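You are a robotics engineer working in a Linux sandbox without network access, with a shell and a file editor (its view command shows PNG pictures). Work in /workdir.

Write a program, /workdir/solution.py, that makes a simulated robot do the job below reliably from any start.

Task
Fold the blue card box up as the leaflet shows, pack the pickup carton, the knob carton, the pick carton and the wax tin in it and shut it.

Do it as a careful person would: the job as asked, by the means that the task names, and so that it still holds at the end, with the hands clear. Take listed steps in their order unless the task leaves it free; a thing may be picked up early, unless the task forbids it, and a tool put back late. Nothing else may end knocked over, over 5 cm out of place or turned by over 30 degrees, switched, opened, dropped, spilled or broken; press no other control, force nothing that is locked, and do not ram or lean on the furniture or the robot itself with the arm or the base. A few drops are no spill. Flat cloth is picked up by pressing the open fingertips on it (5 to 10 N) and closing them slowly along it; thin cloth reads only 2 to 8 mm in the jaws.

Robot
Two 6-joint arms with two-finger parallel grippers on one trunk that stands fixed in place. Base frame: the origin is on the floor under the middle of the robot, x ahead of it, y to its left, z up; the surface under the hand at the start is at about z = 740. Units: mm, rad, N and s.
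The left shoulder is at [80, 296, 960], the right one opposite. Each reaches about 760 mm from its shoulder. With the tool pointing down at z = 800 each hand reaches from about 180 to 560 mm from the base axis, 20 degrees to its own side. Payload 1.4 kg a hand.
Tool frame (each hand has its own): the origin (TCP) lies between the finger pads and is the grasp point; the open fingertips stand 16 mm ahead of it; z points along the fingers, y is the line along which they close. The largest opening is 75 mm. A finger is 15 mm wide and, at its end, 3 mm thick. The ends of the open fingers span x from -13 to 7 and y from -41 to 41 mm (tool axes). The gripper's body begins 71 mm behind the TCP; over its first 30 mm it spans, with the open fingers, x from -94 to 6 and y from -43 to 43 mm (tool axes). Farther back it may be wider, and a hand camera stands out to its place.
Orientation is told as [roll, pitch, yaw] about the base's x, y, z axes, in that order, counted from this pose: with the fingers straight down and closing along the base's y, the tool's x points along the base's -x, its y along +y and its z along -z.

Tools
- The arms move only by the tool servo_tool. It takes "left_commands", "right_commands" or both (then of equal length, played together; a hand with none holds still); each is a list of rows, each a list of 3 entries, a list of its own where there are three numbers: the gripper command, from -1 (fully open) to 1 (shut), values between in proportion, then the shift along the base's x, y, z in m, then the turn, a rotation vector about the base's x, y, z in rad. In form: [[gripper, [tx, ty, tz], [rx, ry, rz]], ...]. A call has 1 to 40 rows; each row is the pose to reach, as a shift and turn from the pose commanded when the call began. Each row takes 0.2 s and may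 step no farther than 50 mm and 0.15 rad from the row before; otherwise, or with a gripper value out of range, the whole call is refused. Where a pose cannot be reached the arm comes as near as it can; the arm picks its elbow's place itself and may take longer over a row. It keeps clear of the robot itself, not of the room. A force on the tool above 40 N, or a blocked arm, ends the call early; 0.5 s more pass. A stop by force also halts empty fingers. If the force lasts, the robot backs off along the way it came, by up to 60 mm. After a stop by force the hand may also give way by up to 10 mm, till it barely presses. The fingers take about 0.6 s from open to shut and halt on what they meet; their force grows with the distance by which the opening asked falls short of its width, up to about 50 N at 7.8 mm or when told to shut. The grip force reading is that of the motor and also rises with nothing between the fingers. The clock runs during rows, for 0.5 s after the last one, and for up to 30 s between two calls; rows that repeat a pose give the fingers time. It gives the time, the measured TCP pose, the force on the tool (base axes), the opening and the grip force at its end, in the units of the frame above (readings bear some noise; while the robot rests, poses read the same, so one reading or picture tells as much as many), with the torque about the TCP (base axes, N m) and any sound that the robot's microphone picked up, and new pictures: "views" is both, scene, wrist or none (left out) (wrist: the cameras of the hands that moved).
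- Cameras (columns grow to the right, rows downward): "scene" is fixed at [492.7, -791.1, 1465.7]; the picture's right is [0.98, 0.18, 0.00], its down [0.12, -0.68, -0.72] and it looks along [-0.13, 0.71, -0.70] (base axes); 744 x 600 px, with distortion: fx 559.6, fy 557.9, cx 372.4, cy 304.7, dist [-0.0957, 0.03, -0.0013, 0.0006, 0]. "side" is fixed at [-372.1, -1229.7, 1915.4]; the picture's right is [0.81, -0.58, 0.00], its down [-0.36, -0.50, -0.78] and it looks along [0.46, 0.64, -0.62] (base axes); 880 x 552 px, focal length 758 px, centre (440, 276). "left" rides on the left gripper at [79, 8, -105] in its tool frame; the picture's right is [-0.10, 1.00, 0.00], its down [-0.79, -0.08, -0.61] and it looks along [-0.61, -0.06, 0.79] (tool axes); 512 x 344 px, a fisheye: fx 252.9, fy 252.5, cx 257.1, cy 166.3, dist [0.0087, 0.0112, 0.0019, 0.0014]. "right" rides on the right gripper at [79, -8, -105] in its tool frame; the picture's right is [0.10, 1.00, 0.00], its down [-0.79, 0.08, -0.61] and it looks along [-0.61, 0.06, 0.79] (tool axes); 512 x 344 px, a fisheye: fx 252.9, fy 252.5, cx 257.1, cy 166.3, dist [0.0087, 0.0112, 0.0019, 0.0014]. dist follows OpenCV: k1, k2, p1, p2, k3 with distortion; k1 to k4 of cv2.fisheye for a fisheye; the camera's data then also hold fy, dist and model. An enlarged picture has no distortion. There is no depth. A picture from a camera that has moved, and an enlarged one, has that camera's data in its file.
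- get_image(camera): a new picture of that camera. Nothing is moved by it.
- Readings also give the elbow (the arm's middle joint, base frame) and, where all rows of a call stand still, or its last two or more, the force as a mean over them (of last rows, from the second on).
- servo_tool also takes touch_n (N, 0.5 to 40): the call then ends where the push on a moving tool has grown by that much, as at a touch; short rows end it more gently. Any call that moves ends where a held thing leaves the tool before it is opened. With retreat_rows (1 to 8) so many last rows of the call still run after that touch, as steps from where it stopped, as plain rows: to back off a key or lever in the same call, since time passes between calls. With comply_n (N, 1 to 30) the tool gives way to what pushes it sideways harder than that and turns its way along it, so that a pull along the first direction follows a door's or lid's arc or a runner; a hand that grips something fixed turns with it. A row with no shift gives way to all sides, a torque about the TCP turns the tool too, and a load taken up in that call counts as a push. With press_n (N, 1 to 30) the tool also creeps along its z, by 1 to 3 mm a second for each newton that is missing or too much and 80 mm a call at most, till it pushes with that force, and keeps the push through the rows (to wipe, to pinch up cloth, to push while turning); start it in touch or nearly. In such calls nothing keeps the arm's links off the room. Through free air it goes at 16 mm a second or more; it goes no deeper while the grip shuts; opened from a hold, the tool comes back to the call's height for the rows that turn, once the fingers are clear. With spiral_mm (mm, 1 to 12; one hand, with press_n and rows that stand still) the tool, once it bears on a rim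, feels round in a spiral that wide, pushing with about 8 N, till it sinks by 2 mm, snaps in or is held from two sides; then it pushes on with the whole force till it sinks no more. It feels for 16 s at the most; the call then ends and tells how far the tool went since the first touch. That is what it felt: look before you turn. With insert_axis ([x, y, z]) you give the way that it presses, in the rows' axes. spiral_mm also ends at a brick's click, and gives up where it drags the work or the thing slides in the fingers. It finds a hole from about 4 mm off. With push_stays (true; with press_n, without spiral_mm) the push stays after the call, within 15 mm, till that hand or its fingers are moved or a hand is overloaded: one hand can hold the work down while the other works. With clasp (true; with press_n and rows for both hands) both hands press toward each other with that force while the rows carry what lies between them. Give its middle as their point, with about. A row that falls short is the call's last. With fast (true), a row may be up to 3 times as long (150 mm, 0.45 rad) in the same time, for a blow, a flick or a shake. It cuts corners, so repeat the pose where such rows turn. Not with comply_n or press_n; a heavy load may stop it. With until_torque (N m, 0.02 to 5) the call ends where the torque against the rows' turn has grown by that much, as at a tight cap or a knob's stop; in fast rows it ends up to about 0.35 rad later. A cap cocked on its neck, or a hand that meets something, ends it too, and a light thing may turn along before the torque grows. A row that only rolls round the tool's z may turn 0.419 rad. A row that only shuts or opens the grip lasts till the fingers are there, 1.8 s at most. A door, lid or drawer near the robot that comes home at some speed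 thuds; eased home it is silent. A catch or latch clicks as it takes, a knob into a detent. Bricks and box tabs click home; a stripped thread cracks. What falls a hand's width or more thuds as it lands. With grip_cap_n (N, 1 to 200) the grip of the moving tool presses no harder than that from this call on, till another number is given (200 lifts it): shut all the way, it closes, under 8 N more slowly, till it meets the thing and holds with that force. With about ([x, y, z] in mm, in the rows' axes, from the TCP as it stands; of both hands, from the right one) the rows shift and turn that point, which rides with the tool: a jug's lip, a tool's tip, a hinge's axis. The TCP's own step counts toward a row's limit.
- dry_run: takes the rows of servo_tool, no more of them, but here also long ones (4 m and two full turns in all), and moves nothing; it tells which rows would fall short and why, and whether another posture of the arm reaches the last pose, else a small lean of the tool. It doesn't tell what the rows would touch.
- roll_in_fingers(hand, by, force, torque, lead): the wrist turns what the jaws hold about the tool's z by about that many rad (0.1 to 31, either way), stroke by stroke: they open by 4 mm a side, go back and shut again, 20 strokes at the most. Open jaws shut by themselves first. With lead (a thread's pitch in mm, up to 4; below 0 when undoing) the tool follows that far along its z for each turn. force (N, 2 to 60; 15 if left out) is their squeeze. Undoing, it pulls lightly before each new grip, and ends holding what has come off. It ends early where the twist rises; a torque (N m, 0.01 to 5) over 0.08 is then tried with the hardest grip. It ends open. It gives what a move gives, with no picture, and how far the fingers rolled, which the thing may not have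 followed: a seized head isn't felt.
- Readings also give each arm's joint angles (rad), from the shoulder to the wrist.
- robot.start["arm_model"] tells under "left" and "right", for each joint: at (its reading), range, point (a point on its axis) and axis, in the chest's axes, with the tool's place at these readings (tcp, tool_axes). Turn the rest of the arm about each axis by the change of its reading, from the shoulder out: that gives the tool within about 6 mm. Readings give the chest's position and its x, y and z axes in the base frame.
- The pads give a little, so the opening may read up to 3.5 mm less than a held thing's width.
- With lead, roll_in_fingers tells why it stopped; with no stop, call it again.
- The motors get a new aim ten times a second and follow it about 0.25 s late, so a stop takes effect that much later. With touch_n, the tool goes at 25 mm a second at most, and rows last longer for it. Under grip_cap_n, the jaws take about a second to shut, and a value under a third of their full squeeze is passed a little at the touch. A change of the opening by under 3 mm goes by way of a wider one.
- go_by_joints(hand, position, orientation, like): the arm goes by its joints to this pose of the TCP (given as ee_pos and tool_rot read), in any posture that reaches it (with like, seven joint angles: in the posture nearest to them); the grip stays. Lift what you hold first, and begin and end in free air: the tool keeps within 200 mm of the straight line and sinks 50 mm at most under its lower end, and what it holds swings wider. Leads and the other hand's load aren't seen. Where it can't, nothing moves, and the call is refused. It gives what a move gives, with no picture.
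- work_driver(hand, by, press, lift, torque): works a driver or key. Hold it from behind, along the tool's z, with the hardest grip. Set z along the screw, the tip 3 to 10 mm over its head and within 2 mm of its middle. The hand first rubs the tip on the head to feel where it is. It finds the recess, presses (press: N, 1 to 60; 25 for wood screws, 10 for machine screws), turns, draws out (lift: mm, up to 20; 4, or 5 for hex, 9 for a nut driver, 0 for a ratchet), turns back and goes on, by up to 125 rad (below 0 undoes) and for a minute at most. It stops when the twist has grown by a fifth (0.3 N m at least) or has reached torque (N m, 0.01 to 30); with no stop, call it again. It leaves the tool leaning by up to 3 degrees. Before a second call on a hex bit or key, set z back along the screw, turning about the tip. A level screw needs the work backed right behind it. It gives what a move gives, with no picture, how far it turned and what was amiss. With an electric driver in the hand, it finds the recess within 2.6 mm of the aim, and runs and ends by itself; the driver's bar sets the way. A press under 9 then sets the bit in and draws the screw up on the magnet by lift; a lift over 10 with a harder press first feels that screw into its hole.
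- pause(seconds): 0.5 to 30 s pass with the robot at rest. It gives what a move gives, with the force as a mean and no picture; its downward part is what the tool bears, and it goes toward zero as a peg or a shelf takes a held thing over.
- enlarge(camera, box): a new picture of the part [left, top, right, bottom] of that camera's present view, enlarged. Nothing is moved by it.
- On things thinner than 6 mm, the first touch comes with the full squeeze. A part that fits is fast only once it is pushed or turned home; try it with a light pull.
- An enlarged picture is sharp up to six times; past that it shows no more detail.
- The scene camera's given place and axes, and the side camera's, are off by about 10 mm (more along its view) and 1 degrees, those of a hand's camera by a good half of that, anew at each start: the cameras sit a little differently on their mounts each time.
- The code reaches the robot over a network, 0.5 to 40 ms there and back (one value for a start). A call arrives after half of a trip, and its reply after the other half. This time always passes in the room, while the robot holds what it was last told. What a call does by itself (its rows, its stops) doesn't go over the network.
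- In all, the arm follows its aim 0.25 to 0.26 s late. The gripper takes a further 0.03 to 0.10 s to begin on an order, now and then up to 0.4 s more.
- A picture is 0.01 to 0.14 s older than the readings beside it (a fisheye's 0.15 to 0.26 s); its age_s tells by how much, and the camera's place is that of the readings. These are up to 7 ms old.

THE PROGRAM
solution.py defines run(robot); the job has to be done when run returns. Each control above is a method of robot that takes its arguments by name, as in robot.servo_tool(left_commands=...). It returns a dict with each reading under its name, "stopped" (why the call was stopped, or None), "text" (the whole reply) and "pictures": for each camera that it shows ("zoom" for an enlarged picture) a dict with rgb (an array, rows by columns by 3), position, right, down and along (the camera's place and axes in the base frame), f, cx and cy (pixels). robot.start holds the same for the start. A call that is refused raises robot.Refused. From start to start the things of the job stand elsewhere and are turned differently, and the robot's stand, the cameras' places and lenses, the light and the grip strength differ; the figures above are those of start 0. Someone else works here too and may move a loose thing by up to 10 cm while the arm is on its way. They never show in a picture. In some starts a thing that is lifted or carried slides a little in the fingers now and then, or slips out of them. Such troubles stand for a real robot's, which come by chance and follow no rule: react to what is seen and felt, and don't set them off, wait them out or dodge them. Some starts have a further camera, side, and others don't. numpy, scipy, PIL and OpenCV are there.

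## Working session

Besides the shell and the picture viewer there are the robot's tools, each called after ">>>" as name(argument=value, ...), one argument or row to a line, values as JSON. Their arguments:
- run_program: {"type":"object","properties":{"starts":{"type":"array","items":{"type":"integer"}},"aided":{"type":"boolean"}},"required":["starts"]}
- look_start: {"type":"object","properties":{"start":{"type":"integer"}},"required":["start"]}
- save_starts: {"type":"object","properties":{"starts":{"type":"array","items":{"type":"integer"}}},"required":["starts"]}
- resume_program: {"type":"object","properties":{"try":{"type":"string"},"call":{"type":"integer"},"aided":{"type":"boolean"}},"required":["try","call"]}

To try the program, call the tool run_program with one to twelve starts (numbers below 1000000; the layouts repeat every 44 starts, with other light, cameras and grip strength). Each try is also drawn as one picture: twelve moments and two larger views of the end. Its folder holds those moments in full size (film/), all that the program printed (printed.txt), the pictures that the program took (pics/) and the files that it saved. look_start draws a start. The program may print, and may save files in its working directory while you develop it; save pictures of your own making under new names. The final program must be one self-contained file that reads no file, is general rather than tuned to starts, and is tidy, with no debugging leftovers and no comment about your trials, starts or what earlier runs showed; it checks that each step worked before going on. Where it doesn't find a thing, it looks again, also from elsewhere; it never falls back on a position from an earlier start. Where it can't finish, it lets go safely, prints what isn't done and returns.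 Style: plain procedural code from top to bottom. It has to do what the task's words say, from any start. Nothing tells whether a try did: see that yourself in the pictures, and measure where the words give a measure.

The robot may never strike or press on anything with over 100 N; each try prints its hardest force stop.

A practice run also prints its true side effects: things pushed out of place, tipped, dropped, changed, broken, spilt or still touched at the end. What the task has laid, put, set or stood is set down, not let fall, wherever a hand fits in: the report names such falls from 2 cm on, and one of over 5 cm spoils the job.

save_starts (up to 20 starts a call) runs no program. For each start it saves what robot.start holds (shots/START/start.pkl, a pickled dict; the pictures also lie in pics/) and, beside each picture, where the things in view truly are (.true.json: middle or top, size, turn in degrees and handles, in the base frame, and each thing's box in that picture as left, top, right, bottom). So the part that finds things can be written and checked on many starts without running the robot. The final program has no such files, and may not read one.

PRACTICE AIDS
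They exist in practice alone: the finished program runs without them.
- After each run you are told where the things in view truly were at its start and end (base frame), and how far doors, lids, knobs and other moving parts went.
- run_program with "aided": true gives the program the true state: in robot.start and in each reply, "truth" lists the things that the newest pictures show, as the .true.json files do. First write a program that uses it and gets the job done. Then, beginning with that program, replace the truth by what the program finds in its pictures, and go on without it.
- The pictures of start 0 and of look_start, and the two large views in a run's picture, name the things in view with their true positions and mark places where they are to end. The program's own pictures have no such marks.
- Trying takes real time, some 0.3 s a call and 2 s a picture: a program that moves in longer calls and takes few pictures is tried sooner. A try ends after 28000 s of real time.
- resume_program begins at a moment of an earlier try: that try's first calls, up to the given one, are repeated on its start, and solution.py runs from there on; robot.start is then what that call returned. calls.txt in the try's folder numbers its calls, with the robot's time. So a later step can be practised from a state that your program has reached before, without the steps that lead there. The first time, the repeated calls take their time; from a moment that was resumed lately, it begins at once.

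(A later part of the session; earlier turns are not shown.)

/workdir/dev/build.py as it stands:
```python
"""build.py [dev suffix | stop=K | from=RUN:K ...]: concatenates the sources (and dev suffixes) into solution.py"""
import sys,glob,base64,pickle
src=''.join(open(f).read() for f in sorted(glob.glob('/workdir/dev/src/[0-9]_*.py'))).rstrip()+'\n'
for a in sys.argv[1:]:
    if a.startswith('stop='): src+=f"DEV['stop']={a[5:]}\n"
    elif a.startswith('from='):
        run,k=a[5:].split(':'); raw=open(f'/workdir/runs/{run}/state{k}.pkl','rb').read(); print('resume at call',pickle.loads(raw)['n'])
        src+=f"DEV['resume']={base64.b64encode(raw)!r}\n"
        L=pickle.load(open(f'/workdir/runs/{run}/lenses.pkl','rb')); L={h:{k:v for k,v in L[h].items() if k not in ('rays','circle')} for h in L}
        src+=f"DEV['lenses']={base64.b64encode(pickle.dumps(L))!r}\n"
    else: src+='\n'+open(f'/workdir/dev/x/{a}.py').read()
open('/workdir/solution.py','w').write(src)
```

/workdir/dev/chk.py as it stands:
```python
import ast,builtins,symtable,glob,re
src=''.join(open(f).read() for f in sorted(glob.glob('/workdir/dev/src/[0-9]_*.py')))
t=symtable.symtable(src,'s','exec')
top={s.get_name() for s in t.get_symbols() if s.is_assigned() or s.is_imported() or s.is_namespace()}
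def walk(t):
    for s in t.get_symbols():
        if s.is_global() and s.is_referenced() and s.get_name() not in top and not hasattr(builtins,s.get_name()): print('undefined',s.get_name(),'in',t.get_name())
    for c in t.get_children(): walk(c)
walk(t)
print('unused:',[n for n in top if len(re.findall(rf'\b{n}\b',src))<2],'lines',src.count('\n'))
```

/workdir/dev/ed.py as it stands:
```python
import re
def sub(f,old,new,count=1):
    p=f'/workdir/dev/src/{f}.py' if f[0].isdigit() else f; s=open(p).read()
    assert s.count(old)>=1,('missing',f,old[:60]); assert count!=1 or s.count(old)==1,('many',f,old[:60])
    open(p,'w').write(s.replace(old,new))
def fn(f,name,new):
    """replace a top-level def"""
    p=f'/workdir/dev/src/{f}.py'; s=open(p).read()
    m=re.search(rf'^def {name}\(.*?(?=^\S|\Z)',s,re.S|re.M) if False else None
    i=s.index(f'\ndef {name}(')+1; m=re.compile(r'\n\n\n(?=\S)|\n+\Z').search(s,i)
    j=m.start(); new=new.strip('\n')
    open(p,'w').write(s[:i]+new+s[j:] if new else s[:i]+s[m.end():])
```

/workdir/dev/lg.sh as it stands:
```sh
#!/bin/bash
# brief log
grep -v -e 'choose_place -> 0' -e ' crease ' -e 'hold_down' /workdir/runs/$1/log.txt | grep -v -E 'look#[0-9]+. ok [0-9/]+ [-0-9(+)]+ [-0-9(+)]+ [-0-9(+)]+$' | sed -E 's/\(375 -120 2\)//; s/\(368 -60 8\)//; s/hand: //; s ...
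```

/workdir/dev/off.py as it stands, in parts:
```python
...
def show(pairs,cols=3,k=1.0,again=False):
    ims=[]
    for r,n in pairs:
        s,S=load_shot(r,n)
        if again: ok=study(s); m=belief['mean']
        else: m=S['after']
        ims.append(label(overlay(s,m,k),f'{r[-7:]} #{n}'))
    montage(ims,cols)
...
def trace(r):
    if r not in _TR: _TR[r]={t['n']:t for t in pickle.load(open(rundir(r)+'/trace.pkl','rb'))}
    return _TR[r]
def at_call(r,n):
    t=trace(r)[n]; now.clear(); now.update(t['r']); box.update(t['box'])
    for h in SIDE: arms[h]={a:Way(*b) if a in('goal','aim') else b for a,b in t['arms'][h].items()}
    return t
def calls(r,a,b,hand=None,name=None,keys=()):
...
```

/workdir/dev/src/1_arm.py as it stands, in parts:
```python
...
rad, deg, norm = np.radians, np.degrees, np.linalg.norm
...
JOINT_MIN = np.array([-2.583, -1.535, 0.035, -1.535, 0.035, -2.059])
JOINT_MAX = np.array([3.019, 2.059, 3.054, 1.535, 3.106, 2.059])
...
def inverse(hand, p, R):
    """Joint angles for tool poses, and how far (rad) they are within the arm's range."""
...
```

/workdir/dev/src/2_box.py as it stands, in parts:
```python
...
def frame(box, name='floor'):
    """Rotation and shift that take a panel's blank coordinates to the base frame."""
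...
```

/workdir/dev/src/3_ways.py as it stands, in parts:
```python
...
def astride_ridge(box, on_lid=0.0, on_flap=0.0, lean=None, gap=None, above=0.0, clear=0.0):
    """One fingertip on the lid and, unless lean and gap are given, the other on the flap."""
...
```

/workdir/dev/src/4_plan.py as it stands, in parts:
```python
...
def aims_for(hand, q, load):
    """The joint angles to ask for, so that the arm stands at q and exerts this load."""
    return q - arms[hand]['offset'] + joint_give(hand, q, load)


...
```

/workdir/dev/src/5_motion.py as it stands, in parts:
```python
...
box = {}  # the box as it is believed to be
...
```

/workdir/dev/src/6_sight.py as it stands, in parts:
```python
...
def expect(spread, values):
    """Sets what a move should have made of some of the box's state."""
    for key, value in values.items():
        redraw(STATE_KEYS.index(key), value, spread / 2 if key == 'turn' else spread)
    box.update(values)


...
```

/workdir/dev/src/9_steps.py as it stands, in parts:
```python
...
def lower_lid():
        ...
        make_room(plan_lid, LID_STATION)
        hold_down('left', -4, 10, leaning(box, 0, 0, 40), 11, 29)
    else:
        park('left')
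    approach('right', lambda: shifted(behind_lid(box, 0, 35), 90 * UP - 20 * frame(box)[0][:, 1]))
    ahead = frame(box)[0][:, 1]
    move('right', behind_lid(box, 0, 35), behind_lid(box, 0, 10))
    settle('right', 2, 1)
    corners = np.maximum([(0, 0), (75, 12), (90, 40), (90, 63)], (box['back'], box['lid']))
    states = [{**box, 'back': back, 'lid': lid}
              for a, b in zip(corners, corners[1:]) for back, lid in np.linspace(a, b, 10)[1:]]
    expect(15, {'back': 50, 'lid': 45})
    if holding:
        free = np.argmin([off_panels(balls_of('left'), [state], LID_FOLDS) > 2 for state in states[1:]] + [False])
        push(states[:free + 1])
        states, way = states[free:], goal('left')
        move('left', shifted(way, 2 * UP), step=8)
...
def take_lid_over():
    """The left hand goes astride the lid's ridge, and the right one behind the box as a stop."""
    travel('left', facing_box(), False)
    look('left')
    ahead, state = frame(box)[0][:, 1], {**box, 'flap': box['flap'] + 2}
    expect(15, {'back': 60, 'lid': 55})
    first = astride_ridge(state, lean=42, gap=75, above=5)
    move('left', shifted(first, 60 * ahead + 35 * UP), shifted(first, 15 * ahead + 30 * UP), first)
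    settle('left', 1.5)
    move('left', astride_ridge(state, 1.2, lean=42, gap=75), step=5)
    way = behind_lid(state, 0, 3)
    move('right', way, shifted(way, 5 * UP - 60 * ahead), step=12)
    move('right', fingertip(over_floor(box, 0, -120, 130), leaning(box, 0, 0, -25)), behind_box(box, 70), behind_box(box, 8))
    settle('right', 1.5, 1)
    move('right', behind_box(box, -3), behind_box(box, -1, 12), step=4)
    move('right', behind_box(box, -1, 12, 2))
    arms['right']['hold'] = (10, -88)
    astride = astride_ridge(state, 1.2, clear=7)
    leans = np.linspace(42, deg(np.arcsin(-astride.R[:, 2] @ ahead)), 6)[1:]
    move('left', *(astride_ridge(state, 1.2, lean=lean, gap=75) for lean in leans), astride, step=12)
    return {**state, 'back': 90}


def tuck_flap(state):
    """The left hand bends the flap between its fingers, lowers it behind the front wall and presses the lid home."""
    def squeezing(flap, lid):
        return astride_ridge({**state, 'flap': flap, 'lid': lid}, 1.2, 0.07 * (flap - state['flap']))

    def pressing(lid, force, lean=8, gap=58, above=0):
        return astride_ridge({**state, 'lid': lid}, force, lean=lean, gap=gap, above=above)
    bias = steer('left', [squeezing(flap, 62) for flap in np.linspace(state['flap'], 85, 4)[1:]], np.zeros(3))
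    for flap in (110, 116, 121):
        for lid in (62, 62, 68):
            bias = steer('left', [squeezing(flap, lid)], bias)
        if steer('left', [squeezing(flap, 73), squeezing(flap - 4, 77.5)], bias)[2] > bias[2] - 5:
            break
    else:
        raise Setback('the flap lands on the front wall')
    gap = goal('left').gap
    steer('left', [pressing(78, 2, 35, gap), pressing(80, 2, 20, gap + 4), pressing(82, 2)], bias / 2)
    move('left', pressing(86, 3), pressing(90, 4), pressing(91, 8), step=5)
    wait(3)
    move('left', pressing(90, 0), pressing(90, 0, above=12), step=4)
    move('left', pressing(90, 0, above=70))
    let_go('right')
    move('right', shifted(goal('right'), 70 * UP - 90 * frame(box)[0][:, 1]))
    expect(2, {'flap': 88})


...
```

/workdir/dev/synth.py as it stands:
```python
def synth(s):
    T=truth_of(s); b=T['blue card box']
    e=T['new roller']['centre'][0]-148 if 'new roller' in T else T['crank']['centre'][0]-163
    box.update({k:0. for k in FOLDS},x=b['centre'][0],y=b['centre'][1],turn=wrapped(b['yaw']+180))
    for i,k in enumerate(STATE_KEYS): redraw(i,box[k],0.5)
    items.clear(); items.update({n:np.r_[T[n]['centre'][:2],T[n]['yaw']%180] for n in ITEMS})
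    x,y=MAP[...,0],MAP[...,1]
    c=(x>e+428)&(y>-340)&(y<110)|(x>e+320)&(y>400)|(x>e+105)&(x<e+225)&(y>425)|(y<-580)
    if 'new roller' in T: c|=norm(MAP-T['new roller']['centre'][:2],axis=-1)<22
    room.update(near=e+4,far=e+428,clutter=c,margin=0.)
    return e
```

```bash
cd /workdir/dev; grep TIGHT /tmp/mock{2,4,8,11}.txt; python3 -c "
exec(open('off.py').read())
t=at_call('094_start10',690)
for lid in (63,66):
  for flap in (45,55,65):
    state={**box,'lid':lid,'flap':flap}; a=astride_ridge(state,1.2,clear=7); ahead=frame(box)[0][:,1]
    q,s=inverse('left',a.p,a.R); print(lid,flap,deg(np.arcsin(-a.R[:,2]@ahead)).round(),deg(q),deg(s).round(1),a.gap.round(),deg(aims_for('left',q,a.load)))
print(deg(JOINT_MAX),deg(JOINT_MIN))
"
```

```text
/tmp/mock2.txt: 257   481      TIGHT left ['hold_down', 'travel'] arm 20 stand 64 joint -3.0
/tmp/mock2.txt: 444   859   TIGHT left ['put_down'] arm 173 stand -2 joint 44.4
/tmp/mock2.txt: 445   861   TIGHT left ['put_down'] arm 180 stand -2 joint 46.0
/tmp/mock2.txt: 446   862   TIGHT left ['put_down'] arm 169 stand 1 joint 43.6
/tmp/mock4.txt: 256   491      TIGHT left ['hold_down', 'travel'] arm 20 stand 64 joint -3.0
/tmp/mock8.txt: 250   471      TIGHT left ['hold_down', 'travel'] arm 20 stand 64 joint -3.0
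/tmp/mock11.txt: 258   493      TIGHT left ['hold_down', 'travel'] arm 20 stand 64 joint -3.0
63 45 -9.0 [39.4 63.3 33.7 89.5 95.9 47.7] -8.5 56.0 [40.5 63.4 34.  88.4 95.6 46.4]
63 55 -3.0 [38.  59.4 40.4 82.4 92.2 46. ] -0.8 54.0 [39.1 59.6 40.7 81.4 91.9 44.7]
63 65 3.0 [36.6 52.5 53.9 71.8 88.2 44.5] 6.6 53.0 [37.7 52.7 54.2 70.8 88.  43.3]
66 45 -6.0 [38.4 62.4 36.  85.8 94.  46.5] -2.6 56.0 [39.5 62.5 36.3 84.6 93.7 45.3]
66 55 -0.0 [37.  54.6 51.1 74.4 90.1 44.9] 4.9 54.0 [38.1 54.8 51.4 73.3 89.9 43.7]
66 65 6.0 [35.5 49.2 61.7 65.2 85.9 43.6] 12.1 53.0 [36.6 49.4 62.  64.2 85.8 42.3]
[173.  118.  175.   87.9 178.  118. ] [-148.   -87.9    2.   -87.9    2.  -118. ]
```

```bash
cd /workdir/dev; python3 - <<'EOF'
exec(open('/workdir/dev/ed.py').read())
sub('9_steps',"(90, 40), (90, 63)]","(90, 40), (90, 66)]")
sub('9_steps',"[squeezing(flap, 62) for flap","[squeezing(flap, 65) for flap")
sub('9_steps',"for lid in (62, 62, 68):","for lid in (63, 63, 68):")
sub('9_steps',"    return {**state, 'back': 90}\n","    return state\n")
sub('9_steps',"{**box, 'flap': box['flap'] + 2}\n    expect(15, {'back': 60","{**box, 'back': 90, 'lid': box['back'] + box['lid'] - 90, 'flap': box['flap'] + 2}\n    expect(15, {'back': 60")
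EOF
python3 mock2.py 094_start10 8; python3 build.py log; python3 chk.py
```

```text
   0     0 near 156.0 far 616.0 (371 -64 8)
   0     0 == 8 shutting cpu 0
   0     0 lower_lid
   0     0    choose_place -> 0 (371 -64 8) 0s
   0     0   make_room -> P(13 None None) 0s
   0     0  hold_down left -4 10 . 11 29
  13    37 take_lid_over
  22    52 tuck_flap (371 -64 8)
  38    79 DONE cpu 1
unused: ['run'] lines 2481
```

>>> run_program(
  starts=[0,2,3,5],
  aided=true,
)

```text
start 0: the program ran to its end; ended at 1126 s after 642 calls; force stops 0; side effects: none; picture: runs/095_start0/film.png
truly, at the start (base frame, mm): blue card box middle [354.0, -99.0, 741.0], turned -155.0 degrees; pickup carton middle [388.0, 181.0, 753.0], turned -76.0 degrees; blue card box inside top [355.0, -100.0, 743.0], turned -155.0 degrees; knob carton middle [244.0, 146.0, 752.0], turned -35.0 degrees; pick carton middle [293.0, 256.0, 749.0], turned 123.0 degrees; wax tin middle [518.0, 220.0, 749.0], turned 92.0 degrees; blue card box right front ear middle [192.0, -56.0, 741.0], turned to -0.0 degrees (shut 90.0, open 0.0); blue card box right side middle [238.0, -153.0, 741.0], turned to -0.0 degrees (shut 90.0, open 0.0); blue card box front wall middle [308.0, -1.0, 741.0], turned to -0.0 degrees (shut 90.0, open 0.0); blue card box wall top middle [295.0, 26.0, 741.0], turned to 0.0 degrees (shut 90.0, open 0.0); new roller middle [338.0, 360.0, 758.0], turned -70.0 degrees; blue card box inner wall middle [283.0, 53.0, 741.0], turned to 0.0 degrees (shut 90.0, open 0.0); blue card box right back ear middle [284.0, -250.0, 741.0], turned to 0.0 degrees (shut 90.0, open 0.0); blue card box back wall middle [400.0, -196.0, 741.0], turned to -0.0 degrees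 (shut 90.0, open 0.0); crank middle [353.0, 485.0, 805.0], turned -90.0 degrees; blue card box left front ear middle [424.0, 53.0, 741.0], turned to -0.0 degrees (shut 90.0, open 0.0)
truly, at the end (base frame, mm): blue card box middle [373.0, -64.0, 741.0], turned -172.0 degrees; pickup carton middle [376.0, -52.0, 756.0], turned -82.0 degrees; blue card box inside top [373.0, -65.0, 743.0], turned -172.0 degrees; knob carton middle [244.0, 48.0, 752.0], turned -38.0 degrees; pick carton middle [293.0, 256.0, 749.0], turned 123.0 degrees; wax tin middle [518.0, 220.0, 749.0], turned 92.0 degrees; blue card box right back ear middle [311.0, -147.0, 768.0], turned to 98.0 degrees (shut 90.0, open 0.0); blue card box back wall middle [387.0, -170.0, 749.0], turned to 15.4 degrees (shut 90.0, open 0.0); blue card box left back ear middle [455.0, -132.0, 768.0], turned to 88.6 degrees (shut 90.0, open 0.0); blue card box right side middle [273.0, -78.0, 768.0], turned to 90.9 degrees (shut 90.0, open 0.0); blue card box lid middle [401.0, -269.0, 775.0], turned to -0.4 degrees (shut 90.0, open 0.0); blue card box right lid wing middle [306.0, -280.0, 796.0], turned to 95.3 degrees (shut 90.0, open 0.0); blue card box wall top middle [362.0, 14.0, 794.0], turned to 92.3 degrees (shut 90.0, open 0.0); blue card box left side middle [473.0, -50.0, 768.0], turned to 90.0 degrees (shut 90.0, open 0.0); blue card box inner wall middle [362.0, 10.0, 768.0], turned to 86.9 degrees (shut 90.0, open 0.0); blue card box front wall middle [361.0, 17.0, 768.0], turned to 89.5 degrees (shut 90.0, open 0.0)
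truly, parts that move: blue card box right front ear turns from 90 (shut) to 0 (open) degrees: -0 at the start, -71.5 to 94.1 on the way, 89.6 at the end; blue card box right side turns from 90 (shut) to 0 (open) degrees: -0 at the start, -0 to 158.8 on the way, 90.9 at the end; blue card box front wall turns from 90 (shut) to 0 (open) degrees: -0 at the start, -0.3 to 90.6 on the way, 89.5 at the end; blue card box wall top turns from 90 (shut) to 0 (open) degrees: 0 at the start, -0.7 to 97.2 on the way, 92.3 at the end; blue card box inner wall turns from 90 (shut) to 0 (open) degrees: 0 at the start, -0.1 to 109.9 on the way, 86.9 at the end; blue card box right back ear turns from 90 (shut) to 0 (open) degrees: 0 at the start, -69.7 to 172 on the way, 98 at the end; blue card box back wall turns from 90 (shut) to 0 (open) degrees: -0 at the start, -0.5 to 15.4 on the way, 15.4 at the end; blue card box left front ear turns from 90 (shut) to 0 (open) degrees: -0 at the start, -68.9 to 157.1 on the way, 89.6 at the end
FAILED in 7 the knob carton is out of reach

start 2: the program ran to its end; ended at 188 s after 94 calls; force stops 0; side effects: none; picture: runs/095_start2/film.png
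truly, at the start (base frame, mm): blue card box middle [430.0, -201.0, 741.0], turned 171.0 degrees; pickup carton middle [553.0, 105.0, 753.0], turned -88.0 degrees; blue card box inside top [430.0, -203.0, 743.0], turned 171.0 degrees; knob carton middle [371.0, 59.0, 752.0], turned 115.0 degrees; pick carton middle [621.0, -27.0, 749.0], turned 44.0 degrees; wax tin middle [318.0, 175.0, 749.0], turned -39.0 degrees; blue card box right side middle [303.0, -182.0, 741.0], turned to -0.0 degrees (shut 90.0, open 0.0); red thumb nut middle [403.0, 420.0, 813.0], turned -90.0 degrees; blue card box right front ear middle [320.0, -75.0, 741.0], turned to -0.0 degrees (shut 90.0, open 0.0); white spacer middle [403.0, 420.0, 802.0], turned -93.0 degrees; blue card box front wall middle [447.0, -94.0, 741.0], turned to -0.0 degrees (shut 90.0, open 0.0); blue card box right back ear middle [287.0, -288.0, 741.0], turned to 0.0 degrees (shut 90.0, open 0.0); crank middle [403.0, 385.0, 805.0], turned -90.0 degrees; blue card box back wall middle [413.0, -308.0, 741.0], turned to -0.0 degrees (shut 90.0, open 0.0); blue card box wall top middle [451.0, -65.0, 741.0], turned to 0.0 degrees (shut 90.0, open 0.0); rusty roller middle [403.0, 420.0, 778.0], turned -90.0 degrees
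truly, at the end (base frame, mm): blue card box middle [431.0, -204.0, 741.0], turned 171.0 degrees; pickup carton middle [553.0, 105.0, 753.0], turned -88.0 degrees; blue card box inside top [430.0, -205.0, 743.0], turned 171.0 degrees; knob carton middle [371.0, 59.0, 752.0], turned 115.0 degrees; pick carton middle [621.0, -27.0, 749.0], turned 44.0 degrees; wax tin middle [318.0, 175.0, 749.0], turned -39.0 degrees; blue card box front wall middle [448.0, -97.0, 742.0], turned to 0.2 degrees (shut 90.0, open 0.0); blue card box wall top middle [452.0, -67.0, 742.0], turned to -0.0 degrees (shut 90.0, open 0.0); blue card box inner wall middle [457.0, -38.0, 742.0], turned to -0.0 degrees (shut 90.0, open 0.0); blue card box left front ear middle [574.0, -118.0, 742.0], turned to 0.0 degrees (shut 90.0, open 0.0); blue card box left side middle [557.0, -224.0, 742.0], turned to 0.0 degrees (shut 90.0, open 0.0); blue card box right front ear middle [322.0, -78.0, 749.0], turned to -0.0 degrees (shut 90.0, open 0.0); blue card box right side middle [305.0, -184.0, 749.0], turned to 16.6 degrees (shut 90.0, open 0.0); blue card box back wall middle [414.0, -311.0, 741.0], turned to 0.0 degrees (shut 90.0, open 0.0); blue card box right back ear middle [289.0, -290.0, 749.0], turned to 0.0 degrees (shut 90.0, open 0.0); blue card box left back ear middle [540.0, -330.0, 742.0], turned to 0.0 degrees (shut 90.0, open 0.0)
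truly, parts that move: blue card box right side turns from 90 (shut) to 0 (open) degrees: -0 at the start, -0 to 39.5 on the way, 16.6 at the end; blue card box right front ear turns from 90 (shut) to 0 (open) degrees: -0 at the start, -0 to -0 on the way, -0 at the end; blue card box front wall turns from 90 (shut) to 0 (open) degrees: -0 at the start, -0 to 0.2 on the way, 0.2 at the end; blue card box right back ear turns from 90 (shut) to 0 (open) degrees: 0 at the start, 0 to 0 on the way, 0 at the end; blue card box back wall turns from 90 (shut) to 0 (open) degrees: -0 at the start, -0 to 0.1 on the way, 0 at the end; blue card box wall top turns from 90 (shut) to 0 (open) degrees: 0 at the start, 0 to 0 on the way, -0 at the end; blue card box lid flap turns from 90 (shut) to 0 (open) degrees: -0 at the start, -0 to -0 on the way, 0 at the end; blue card box right lid wing turns from 90 (shut) to 0 (open) degrees: 0 at the start, 0 to 0 on the way, 0 at the end
FAILED in 1 the box is not as expected

start 3: the program ran to its end; ended at 692 s after 403 calls; force stops 0; side effects: order box is still touched; picture: runs/095_start3/film.png
truly, at the start (base frame, mm): blue card box middle [419.0, -141.0, 741.0], turned -172.0 degrees; pickup carton middle [705.0, 116.0, 753.0], turned 42.0 degrees; blue card box inside top [419.0, -143.0, 743.0], turned -172.0 degrees; knob carton middle [550.0, 100.0, 752.0], turned -147.0 degrees; pick carton middle [442.0, 144.0, 749.0], turned -76.0 degrees; wax tin middle [535.0, 191.0, 749.0], turned 53.0 degrees; red thumb nut middle [453.0, 470.0, 813.0], turned -90.0 degrees; white spacer middle [453.0, 470.0, 802.0], turned -93.0 degrees; blue card box right side middle [292.0, -160.0, 741.0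], turned to -0.0 degrees (shut 90.0, open 0.0); crank middle [453.0, 435.0, 805.0], turned -90.0 degrees; blue card box right front ear middle [277.0, -53.0, 741.0], turned to -0.0 degrees (shut 90.0, open 0.0); rusty roller middle [453.0, 470.0, 778.0], turned -90.0 degrees; blue card box right back ear middle [308.0, -266.0, 741.0], turned to 0.0 degrees (shut 90.0, open 0.0); small black nut middle [476.0, 503.0, 779.0], turned -90.0 degrees; blue card box front wall middle [403.0, -34.0, 741.0], turned to -0.0 degrees (shut 90.0, open 0.0); brass guide roller middle [476.0, 503.0, 767.0], turned -90.0 degrees
truly, at the end (base frame, mm): blue card box middle [389.0, -115.0, 741.0], turned -178.0 degrees; pickup carton middle [705.0, 116.0, 753.0], turned 42.0 degrees; blue card box inside top [389.0, -117.0, 743.0], turned -178.0 degrees; knob carton middle [461.0, 239.0, 752.0], turned 107.0 degrees; pick carton middle [442.0, 144.0, 749.0], turned -76.0 degrees; wax tin middle [535.0, 191.0, 749.0], turned 53.0 degrees; blue card box inner wall middle [387.0, -41.0, 768.0], turned to 87.6 degrees (shut 90.0, open 0.0); blue card box front wall middle [387.0, -33.0, 768.0], turned to 89.5 degrees (shut 90.0, open 0.0); blue card box wall top middle [387.0, -37.0, 794.0], turned to 91.7 degrees (shut 90.0, open 0.0); blue card box left back ear middle [504.0, -217.0, 768.0], turned to -19.7 degrees (shut 90.0, open 0.0); blue card box right front ear middle [314.0, -39.0, 768.0], turned to 89.6 degrees (shut 90.0, open 0.0); blue card box left front ear middle [459.0, -35.0, 768.0], turned to 89.6 degrees (shut 90.0, open 0.0); blue card box right side middle [288.0, -118.0, 768.0], turned to 89.8 degrees (shut 90.0, open 0.0); blue card box left side middle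 [491.0, -112.0, 768.0], turned to 90.0 degrees (shut 90.0, open 0.0); blue card box back wall middle [393.0, -223.0, 741.0], turned to 0.0 degrees (shut 90.0, open 0.0); blue card box left lid wing middle [513.0, -326.0, 742.0], turned to 0.0 degrees (shut 90.0, open 0.0)
truly, parts that move: blue card box right side turns from 90 (shut) to 0 (open) degrees: -0 at the start, -0 to 151.4 on the way, 89.8 at the end; blue card box right front ear turns from 90 (shut) to 0 (open) degrees: -0 at the start, -38.9 to 161.5 on the way, 89.6 at the end; blue card box right back ear turns from 90 (shut) to 0 (open) degrees: 0 at the start, -39.2 to 0.4 on the way, -17.5 at the end; blue card box front wall turns from 90 (shut) to 0 (open) degrees: -0 at the start, -0.3 to 90.5 on the way, 89.5 at the end; blue card box right lid wing turns from 90 (shut) to 0 (open) degrees: 0 at the start, 0 to 0 on the way, 0 at the end; blue card box lid flap turns from 90 (shut) to 0 (open) degrees: -0 at the start, -0 to -0 on the way, 0 at the end; blue card box lid turns from 90 (shut) to 0 (open) degrees: -0 at the start, -0.2 to 0.1 on the way, -0 at the end; blue card box back wall turns from 90 (shut) to 0 (open) degrees: -0 at the start, -0.6 to 0.4 on the way, 0 at the end
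FAILED in 4 the box is not as expected

start 5: the program ran to its end; ended at 1330 s after 740 calls; force stops 0; side effects: none; picture: runs/095_start5/film.png
truly, at the start (base frame, mm): blue card box middle [376.0, -138.0, 741.0], turned -155.0 degrees; pickup carton middle [516.0, 97.0, 753.0], turned 101.0 degrees; blue card box inside top [377.0, -140.0, 743.0], turned -155.0 degrees; knob carton middle [239.0, 124.0, 752.0], turned -170.0 degrees; pick carton middle [431.0, 266.0, 749.0], turned 63.0 degrees; wax tin middle [332.0, 144.0, 749.0], turned 94.0 degrees; blue card box front wall middle [329.0, -40.0, 741.0], turned to -0.0 degrees (shut 90.0, open 0.0); blue card box wall top middle [317.0, -13.0, 741.0], turned to 0.0 degrees (shut 90.0, open 0.0); new roller middle [338.0, 310.0, 758.0], turned -70.0 degrees; blue card box inner wall middle [304.0, 13.0, 741.0], turned to 0.0 degrees (shut 90.0, open 0.0); blue card box right front ear middle [214.0, -96.0, 741.0], turned to -0.0 degrees (shut 90.0, open 0.0); blue card box right side middle [260.0, -193.0, 741.0], turned to 0.0 degrees (shut 90.0, open 0.0); blue card box left front ear middle [446.0, 14.0, 741.0], turned to -0.0 degrees (shut 90.0, open 0.0); blue card box left side middle [492.0, -84.0, 741.0], turned to -0.0 degrees (shut 90.0, open 0.0); crank middle [353.0, 435.0, 805.0], turned -90.0 degrees; blue card box back wall middle [422.0, -236.0, 741.0], turned to 0.0 degrees (shut 90.0, open 0.0)
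truly, at the end (base frame, mm): blue card box middle [363.0, -62.0, 741.0], turned -171.0 degrees; pickup carton middle [366.0, -59.0, 756.0], turned 100.0 degrees; blue card box inside top [363.0, -64.0, 743.0], turned -171.0 degrees; knob carton middle [422.0, -46.0, 755.0], turned 99.0 degrees; pick carton middle [304.0, -41.0, 752.0], turned 8.0 degrees; wax tin middle [313.0, -100.0, 752.0], turned -173.0 degrees; red thumb nut middle [353.0, 470.0, 813.0], turned -90.0 degrees; crank middle [353.0, 435.0, 805.0], turned -90.0 degrees; white spacer middle [353.0, 470.0, 802.0], turned -93.0 degrees; small black nut middle [376.0, 437.0, 779.0], turned -90.0 degrees; rusty roller middle [353.0, 470.0, 778.0], turned -90.0 degrees; brass guide roller middle [376.0, 437.0, 767.0], turned -90.0 degrees; brass guide roller middle [376.0, 503.0, 767.0], turned -90.0 degrees; new roller middle [338.0, 310.0, 758.0], turned -70.0 degrees; gold dome knob middle [273.0, -609.0, 749.0], turned -90.0 degrees; tailpiece nut middle [333.0, -609.0, 747.0], turned -90.0 degrees
truly, parts that move: blue card box front wall turns from 90 (shut) to 0 (open) degrees: -0 at the start, -0.2 to 90.6 on the way, 89.5 at the end; blue card box wall top turns from 90 (shut) to 0 (open) degrees: 0 at the start, -0.7 to 97.6 on the way, 91.2 at the end; blue card box inner wall turns from 90 (shut) to 0 (open) degrees: 0 at the start, 0 to 110.1 on the way, 88 at the end; blue card box right front ear turns from 90 (shut) to 0 (open) degrees: -0 at the start, -73 to 164.7 on the way, 89.6 at the end; blue card box right side turns from 90 (shut) to 0 (open) degrees: 0 at the start, 0 to 159.4 on the way, 90.9 at the end; blue card box left front ear turns from 90 (shut) to 0 (open) degrees: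 -0 at the start, -48.7 to 162.7 on the way, 89.6 at the end; blue card box left side turns from 90 (shut) to 0 (open) degrees: -0 at the start, -0 to 154.2 on the way, 89.7 at the end; blue card box back wall turns from 90 (shut) to 0 (open) degrees: 0 at the start, -0.7 to 90.5 on the way, 87.8 at the end
reached 9
```

```bash
cd /workdir/dev; ./lg.sh 095_start5 | sed -n '/== 8/,$p'; python3 -c "
exec(open('off.py').read())
tr=trace('095_start5'); n=max(tr)
calls('095_start5',n-34,n,None,None,['back','lid','flap'])
" | cut -c1-200
```

```text
 698 1244 == 8 shutting cpu 94
 698 1244 lower_lid
 698 1244 make_room -> P(11 None None) 0s
 701 1257 look#108l ok 81/87 373(+11) -73(-9) 8(-0) BE-=100/91
 705 1262 look#109r ok 157/170 374(+12) -73(-9) 7(-1) BE-=100/91
 712 1280 take_lid_over
 714 1282 look#110l ok 68/97 375(+13) -75(-11) 8(-0) BW=91/90 LID=66/66 BE-=100/91
 722 1296 tuck_flap (375 -75 8)
 737 1321 look#111l ok 65/77 376(+13) -73(-11) 8(-1) BW=90? LID=90?/95 FL=88?/85
 739 1326 look#112l ok 110/166 376(+13) -72(-10) 8(-1) BW=87/88 LID=94/95 FL=88?/85 BE-=100/90
706 r 5 goal [ -35.  -288.4   25.7] g0 load [0. 0. 0.] err [-0.4  0.9 -3.5] rot [0.3 0.7 0.2] gap 0.0 ff 40.6 F [ 3.4 -3.5 -2.9] LID=-1 FL=55 
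707 r 1 goal [ -35.  -288.4   25.7] g0 load [0. 0. 0.] err [-0.2  0.4  1.8] rot [-0.3 -0.3 -0.1] gap 0.0 ff 40.6 F [ 4.4 -2.2 -3.6] LID=-1 FL=55 
708 r 40 goal [-35.   12.1 147.7] g0 load [-0.   1.1 -1.1] err [ -0.6 -37.6  24.1] rot [-3.9 -0.  -0.1] gap 0.0 ff 41.3 F [-2.2 -2.6  2.6] BW=90 LID=24 FL=55 
709 r 7 goal [-35.   12.1 147.7] g0 load [-0.   1.1 -1.1] err [-0.3  0.2 -0.9] rot [-0.2  0.1  0. ] gap 0.0 ff 40.4 F [ 1.9 -1.6  3.5] BW=90 LID=45 FL=55 
710 l 4 goal [-4.6 10.6 27.5] g0 load [0. 0. 0.] err [-1.2 -0.3  1.3] rot [-0.7  0.5  0.1] gap 0.0 ff 41.3 F [ 1.6 -0.6 -0.8] BW=90 LID=45 FL=55 
711 l 9 goal [ -4.6 210.6  95.5] g0 load [0. 0. 0.] err [-0.5  0.3 -0.5] rot [ 0.3  0.2 -0. ] gap 0.0 ff 40.6 F [ 4.7 -1.4 -2.1] LID=45 FL=55 
712 r 8 goal [-35.   39.2 109.1] g0 load [ 0.   0.7 -1.5] err [-0.4  0.6 -1.1] rot [-0.1 -0.1 -0.1] gap 0.0 ff 40.8 F [0.6 0.1 3.4] BW=90 LID=66 FL=55 
713 l 3 goal [-55.  170.  123.5] g75 load [0. 0. 0.] err [-0.8  0.1  0.1] rot [-0.1  0.1 -0.2] gap 74.9 ff 0.0 F [ 5.8  0.4 -0.6] BW=90 LID=66 FL=55 
714 l 1 goal [-55.  170.  123.5] g75 load [0. 0. 0.] err [-0.9  0.2  0. ] rot [-0.1  0.2 -0.2] gap 74.9 ff 0.0 F [ 4.1  0.6 -0.2] BW=90 LID=66 FL=55 
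715 l 8 goal [45.  61.3 84.9] g75 load [0. 0. 0.] err [-1.7  0.3 -0. ] rot [-0.2  0.3 -0.2] gap 74.9 ff 0.1 F [-6.1  4.7  1.7] LID=66 FL=55 
716 l 1 goal [45.  61.3 84.9] g75 load [0. 0. 0.] err [ 0.1 -0.6 -0.6] rot [-0.1  0.2  0.2] gap 74.9 ff 0.0 F [-2.9  3.1  1.2] LID=66 FL=55 
717 l 1 goal [45.  63.3 80.3] g75 load [-0.   0.5 -1.1] err [ 0.7  1.8 -1.8] rot [1.  0.1 0.5] gap 74.9 ff 0.1 F [-0.9  0.5  3.4] LID=67 FL=55 
718 r 7 goal [-35.  -21.4 115.7] g0 load [0. 0. 0.] err [-0.4 -0.7 -1.3] rot [-0.3 -0.1 -0.2] gap 0.0 ff 40.7 F [-0.1  1.7 -0.6] LID=67 FL=55 
719 r 10 goal [ 10.  -89.8   6.5] g0 load [0. 0. 0.] err [ 0.1 -0.5 -0.2] rot [-0.  0.  0.] gap 0.0 ff 40.7 F [ 0.  -1.3  3.4] BW=90 LID=67 FL=55 
720 r 7 goal [ 10.  -88.5  -2.5] g0 load [  0.   0. -12.] err [-1.2 -1.9  2.3] rot [-0.5  0.3  0. ] gap 0.0 ff 40.9 F [ 2.1 -0.8 14.3] BW=90 LID=67 FL=55 
721 r 1 goal [ 10.  -88.5  -2.5] g0 load [  0.   2. -12.] err [-1.6 -0.7  2.3] rot [-0.2  0.4  0. ] gap 0.0 ff 40.6 F [-2.3 -4.1 14.1] BW=90 LID=67 FL=55 
722 l 12 goal [ 45.   62.3 104.2] g54 load [-0.   0.5 -1.1] err [-0.9  6.7 -1.3] rot [1.5 0.4 0.1] gap 53.6 ff 0.1 F [-10.5   9.9  -0.8] BW=90 LID=69 FL=55 
723 l 4 goal [ 45.   54.  100.1] g44 load [-0.  -1.1 -2. ] err [-1.8  6.1 -7.9] rot [1.7 0.5 0.4] gap 43.3 ff 0.8 F [ 5.7 -4.  -0.3] BW=86 LID=76 FL=65 
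724 l 3 goal [ 46.7  40.4 109.9] g35 load [-0.  -3.  -1.5] err [-3.7  8.9 -8.2] rot [2.4 1.1 0.5] gap 35.0 ff 0.8 F [ 6.  -0.6  0.3] BW=86 LID=71 FL=97 
725 l 1 goal [ 48.5  37.8 110. ] g35 load [-0.  -3.  -1.5] err [-5.1 10.  -6.5] rot [2.2 1.4 0.6] gap 35.0 ff 1.2 F [-6.9  8.3  1.5] BW=86 LID=70 FL=100 
726 l 3 goal [49.8 40.4 97.1] g35 load [-0.  -3.1 -1.2] err [-6.3  7.1 -4.4] rot [1.9 1.6 0.1] gap 35.0 ff 1.7 F [0.3 3.8 4. ] BW=86 LID=75 FL=109 
727 l 5 goal [51.  48.7 72.7] g36 load [ 0. -3. -1.] err [-5.8 -0.   0.6] rot [ 0.1  1.3 -0.4] gap 36.5 ff 2.1 F [-0.1  2.7  4.2] BW=86 LID=79 FL=112 
728 l 9 goal [48.  70.5 70.3] g58 load [ 0.   0.3 -2. ] err [-2.  -2.3 -0.1] rot [-0.3  0.1 -0.1] gap 58.5 ff 1.1 F [-6.2  6.1  0.2] BW=87 LID=84 FL=92 
729 l 7 goal [45.  75.3 48.3] g58 load [-0.  -0.1 -8. ] err [-1.   1.  -1.8] rot [ 0.6 -0.4  0.1] gap 58.5 ff 0.6 F [-5.   3.5  9.3] BW=88 LID=94 FL=86 
731 l 6 goal [45.  75.3 62.6] g58 load [0. 0. 0.] err [-1.6  0.8 -2.5] rot [0.5 0.3 0.1] gap 58.5 ff 0.1 F [-1.2  0.4 -2.1] BW=88 LID=95 FL=85 
732 l 2 goal [ 45.   75.3 120.6] g58 load [0. 0. 0.] err [-1.3  1.5 -3. ] rot [0.5 0.3 0.1] gap 58.5 ff 0.0 F [ 2.3 -2.8 -1.9] BW=88 LID=95 FL=85 
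733 r 6 goal [ 10.  -88.5   7.5] g0 load [0. 0. 0.] err [-2.6 -1.2 -3.9] rot [-0.4  0.6 -0.2] gap 0.0 ff 40.8 F [ 3.2 -0.8 -2.7] BW=88 LID=95 FL=85 
734 r 4 goal [  10.  -178.5   77.5] g0 load [0. 0. 0.] err [-0.8 -0.8 -0.7] rot [-0.5 -0.  -0.1] gap 0.0 ff 40.9 F [ 0.6  1.  -3.1] BW=88 LID=95 FL=85 
735 l 5 goal [-55.  170.  123.5] g75 load [0. 0. 0.] err [ 1.4 -0.2  0.4] rot [ 0.3 -0.4  0.2] gap 74.9 ff 0.0 F [ 2.8 -2.3 -0.9] BW=88 LID=95 FL=85 
736 r 10 goal [-145.3 -318.8  232.5] g0 load [0. 0. 0.] err [-0.3  0.9 -0.6] rot [0.1 0.1 0.1] gap 0.0 ff 40.3 F [ 5.1 -2.8  2.8] LID=95 FL=85 
737 l 1 goal [-55.  170.  123.5] g75 load [0. 0. 0.] err [ 0.9  0.3 -0. ] rot [ 0.3 -0.3  0.2] gap 74.9 ff 0.1 F [ 3.7 -2.2 -0.5] LID=95 FL=85 
738 l 10 goal [-45.5 -23.8 159.7] g75 load [0. 0. 0.] err [-0.6  0.8 -0.6] rot [-0.1  0.1  0.2] gap 74.9 ff 0.0 F [-0.5  1.9  0.1] BW=88 LID=95 FL=85 
739 l 1 goal [-45.5 -23.8 159.7] g75 load [0. 0. 0.] err [-0.9  0.7 -0.6] rot [0.  0.2 0.1] gap 74.9 ff 0.0 F [-2.9  4.8 -1.2] BW=88 LID=95 FL=85 
740 l 18 goal [-34.6 492.1 232.5] g75 load [0. 0. 0.] err [-0.3 -1.1  0.4] rot [-0.1 -0.1  0.3] gap 74.9 ff 0.1 F [ 0.  -2.6 -2.3] 
```

```bash
cd /workdir/dev; ./lg.sh 095_start2; echo; ./lg.sh 095_start3 | sed -n '/== 4/,$p'
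```

```text
 0 0 == 0 finding the things cpu 0
 26 57 room 252.0 692.0 pickup[570. 57. 90.] knob c[392. 49. 111.] pick c[645. -63. 41.] wax ti[339. 162. 22.]
 26 57 == 1 the side walls cpu 6
 26 57 fold side- 86 157 164 
 26 57 make_room -> P(12 {right, flip: 1, along: 0, pitch: 3} None) 4s
 26 57 lift side- right {right, flip: 1, along: 0, pitch: 3}
 47 99 look#14r ok 39/39 429(-0) -222(-21) -13(-4) S-=22?/17
 49 105 look#15l ok 65/94 427(-2) -221(-20) -13(-4) S-=16/17
 49 105 bend side- 157 
 49 105 make_room -> P(11 {right, flip: -1, along: -45, pitch: 0} (0, 50)) 4s
 52 116 look#16l BAD 8/38 427(-2) -221(-20) -13(-4)
 52 116 !! Setback the box is not as expected
 52 116 back_off
 57 122 bend side- 157 
 59 127 make_room -> P(10 {right, flip: -1, along: -45, pitch: 0} (0, 50)) 5s
 61 133 look#18l BAD 9/35 433(+4) -222(-21) -12(-3)
 61 133 !! Setback the box is not as expected
 61 133 back_off
 66 139 bend side- 157 
 68 143 make_room -> P(12 {right, flip: -1, along: -45, pitch: -12} (0, 50)) 4s
 74 153 STOP stopped in row 9 (left hand): the arm was blocked (hand on something outside); the commanded pose is now the measured one
 76 157 !! Setback stopped in row 9 (left hand): the arm was blocked (hand on something outside); the commanded pose is now the measured one
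 76 157 back_off
 81 163 bend side- 157 
 83 166 make_room -> P(10 {right, flip: -1, along: -45, pitch: 0} (0, 50)) 4s
 85 174 look#22l BAD 8/38 434(+3) -226(-22) -13(-4)
 85 174 !! Setback the box is not as expected
 85 174 back_off
 90 180 bend side- 157 
 92 182 make_room -> P(10 {right, flip: -1, along: -45, pitch: 0} (0, 50)) 4s
 94 188 look#24l BAD 10/37 434(+3) -226(-22) -13(-4)
 94 188 !! Setback the box is not as expected
 94 188 !! Failure the box is not as expected

 339 600 == 4 the back ears cpu 52
 339 600 fold back ear+ 83 150 162 
 339 600 bend back ear+ 150 
 339 600 make_room -> P(17 {right, yaw: 0, lean: 20, pitch: -30} (0, 15)) 0s
 346 612 look#55r BAD 3/39 380(-9) -121(-6) 0(-2) BE+=-39/-20
 346 612 !! Setback the box is not as expected
 346 612 back_off
 352 620 bend back ear+ 150 
 354 624 look#56r ok 117/147 382(-7) -120(-5) 1(-1) BE+=-39/-20
 354 624 make_room -> P(17 {right, yaw: 0, lean: 20, pitch: -30} (0, 15)) 1s
 356 627 look#57l ok 33/37 382(-7) -120(-5) 1(-1) BE+=-39/-20
 360 634 look#58r BAD 12/40 382(-7) -120(-5) 1(-1) BE+=-39/-20
 360 634 !! Setback the box is not as expected
 360 634 back_off
 366 642 bend back ear+ 150 
 368 646 look#59r ok 135/157 382(-7) -121(-6) 1(-1) BE+=-39/-20
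 368 646 make_room -> P(17 {right, yaw: 0, lean: 20, pitch: -30} (0, 15)) 1s
 370 648 look#60l ok 36/41 382(-7) -121(-6) 1(-1) BE+=-39/-20
 374 655 look#61r BAD 2/43 382(-7) -121(-6) 1(-1) BE+=-39/-20
 374 655 !! Setback the box is not as expected
 374 655 back_off
 380 662 bend back ear+ 150 
 382 665 look#62l ok 136/163 383(-6) -119(-4) 1(-1) BE+=-39/-20
 382 665 make_room -> P(17 {right, yaw: 0, lean: 20, pitch: -30} (0, 15)) 1s
 384 668 look#63l ok 36/43 383(-6) -121(-6) 1(-1) BE+=-39/-20
 389 673 look#64r BAD 15/36 383(-6) -121(-6) 1(-1) BE+=-39/-20
 389 673 !! Setback the box is not as expected
 389 673 back_off
 394 680 bend back ear+ 150 
 396 683 look#65l ok 100/131 384(-5) -126(-11) 1(-1) BE+=-39/-20
 396 683 make_room -> P(17 {right, yaw: 0, lean: 20, pitch: -30} (0, 15)) 1s
 398 686 look#66l ok 33/43 382(-7) -124(-9) 1(-1) BE+=-39/-20
 403 692 look#67r BAD 6/46 382(-7) -124(-9) 1(-1) BE+=-39/-20
 403 692 !! Setback the box is not as expected
 403 692 !! Failure the box is not as expected
```

```bash
cd /workdir/dev; python3 -c "
exec(open('off.py').read())
show([('095_start2',n) for n in (15,16,17)]+[('095_start3',n) for n in (54,55,56,57,58,59)],3,1.0)
"; grep -n "BE+" ../runs/095_start3/log.txt | head -20
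```

```text
39:  90   167   look#22r ok 44/52 391(-9) -125(-5) 7(-1) S+=84/84 FE+=-20?/-7 BE+=-20?/-7
45:  92   171     look#23l ok 66/66 391(-9) -126(-6) 7(-1) FE+=-20?/-7 BE+=-8/-7
48: 116   204   look#25r ok 87/96 391(-9) -127(-7) 7(-1) S+=94/95 FE+=-20?/-42 BE+=-43?/-42
54: 119   224      look#26l ok 0/0 391(-9) -127(-7) 7(-1) FE+=-20?/-42 BE+=-43?/-42
57: 125   235      look#27l ok 23/24 391(-9) -126(-6) 7(-1) FE+=-20?/-42 BE+=-42?/-42
58: 133   244     look#28l ok 73/78 393(-7) -126(-6) 7(-1) FE+=-42/-42 BE+=-40/-42
62: 144   258     look#30r ok 81/112 470(-3) -144(-9) -19(-2) S+=94/90 BE+=-41/-19
78: 191   347     look#36l ok 59/66 455(-10) -145(-8) -18(-1) BE+=-40/-19
85: 219   394    look#39r ok 84/90 458(-9) -145(-8) -17(-1) BE+=-39/-20 FE-=5/-18
86: 226   404   look#40r ok 90/97 377(-9) -119(-6) 2(-1) BE+=-39/-20 FE-=4/-18
99: 248   437     look#43r ok 81/88 377(-9) -119(-5) 1(-2) BE+=-39/-20 FE-=4/-18
100: 252   445    look#44l ok 44/63 379(-7) -122(-8) 2(-1) BE+=-39/-20 FE-=4/-17
101: 263   467   look#45l ok 60/66 379(-7) -121(-7) 2(-1) S+=85/81 FE+=82/83 BE+=-39/-20
107: 265   470     look#46r ok 73/81 378(-8) -121(-7) 1(-2) S+=84/81 BE+=-39/-20 S-=93/89
108: 269   477    look#47l ok 87/110 377(-9) -122(-8) 2(-1) S+=85/81 BE+=-39/-20 FE-=6/-17
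109: 280   498   look#48l ok 117/140 378(-8) -122(-8) 2(-1) S+=84/81 BE+=-39/-20 S-=85/84 FE-=89/89
116: 283   509    look#49r ok 90/92 379(-7) -121(-7) 2(-1) BE+=-39/-20
120: 296   539    look#51r ok 100/107 379(-8) -120(-6) 2(-0) BE+=-39/-20
121: 300   547   look#52l ok 75/85 380(-7) -121(-7) 1(-1) BE+=-39/-20
124: 331   590   look#53l ok 59/73 381(-8) -120(-5) 0(-2) WT=80/75 IW=100/104 BE+=-39/-20
```

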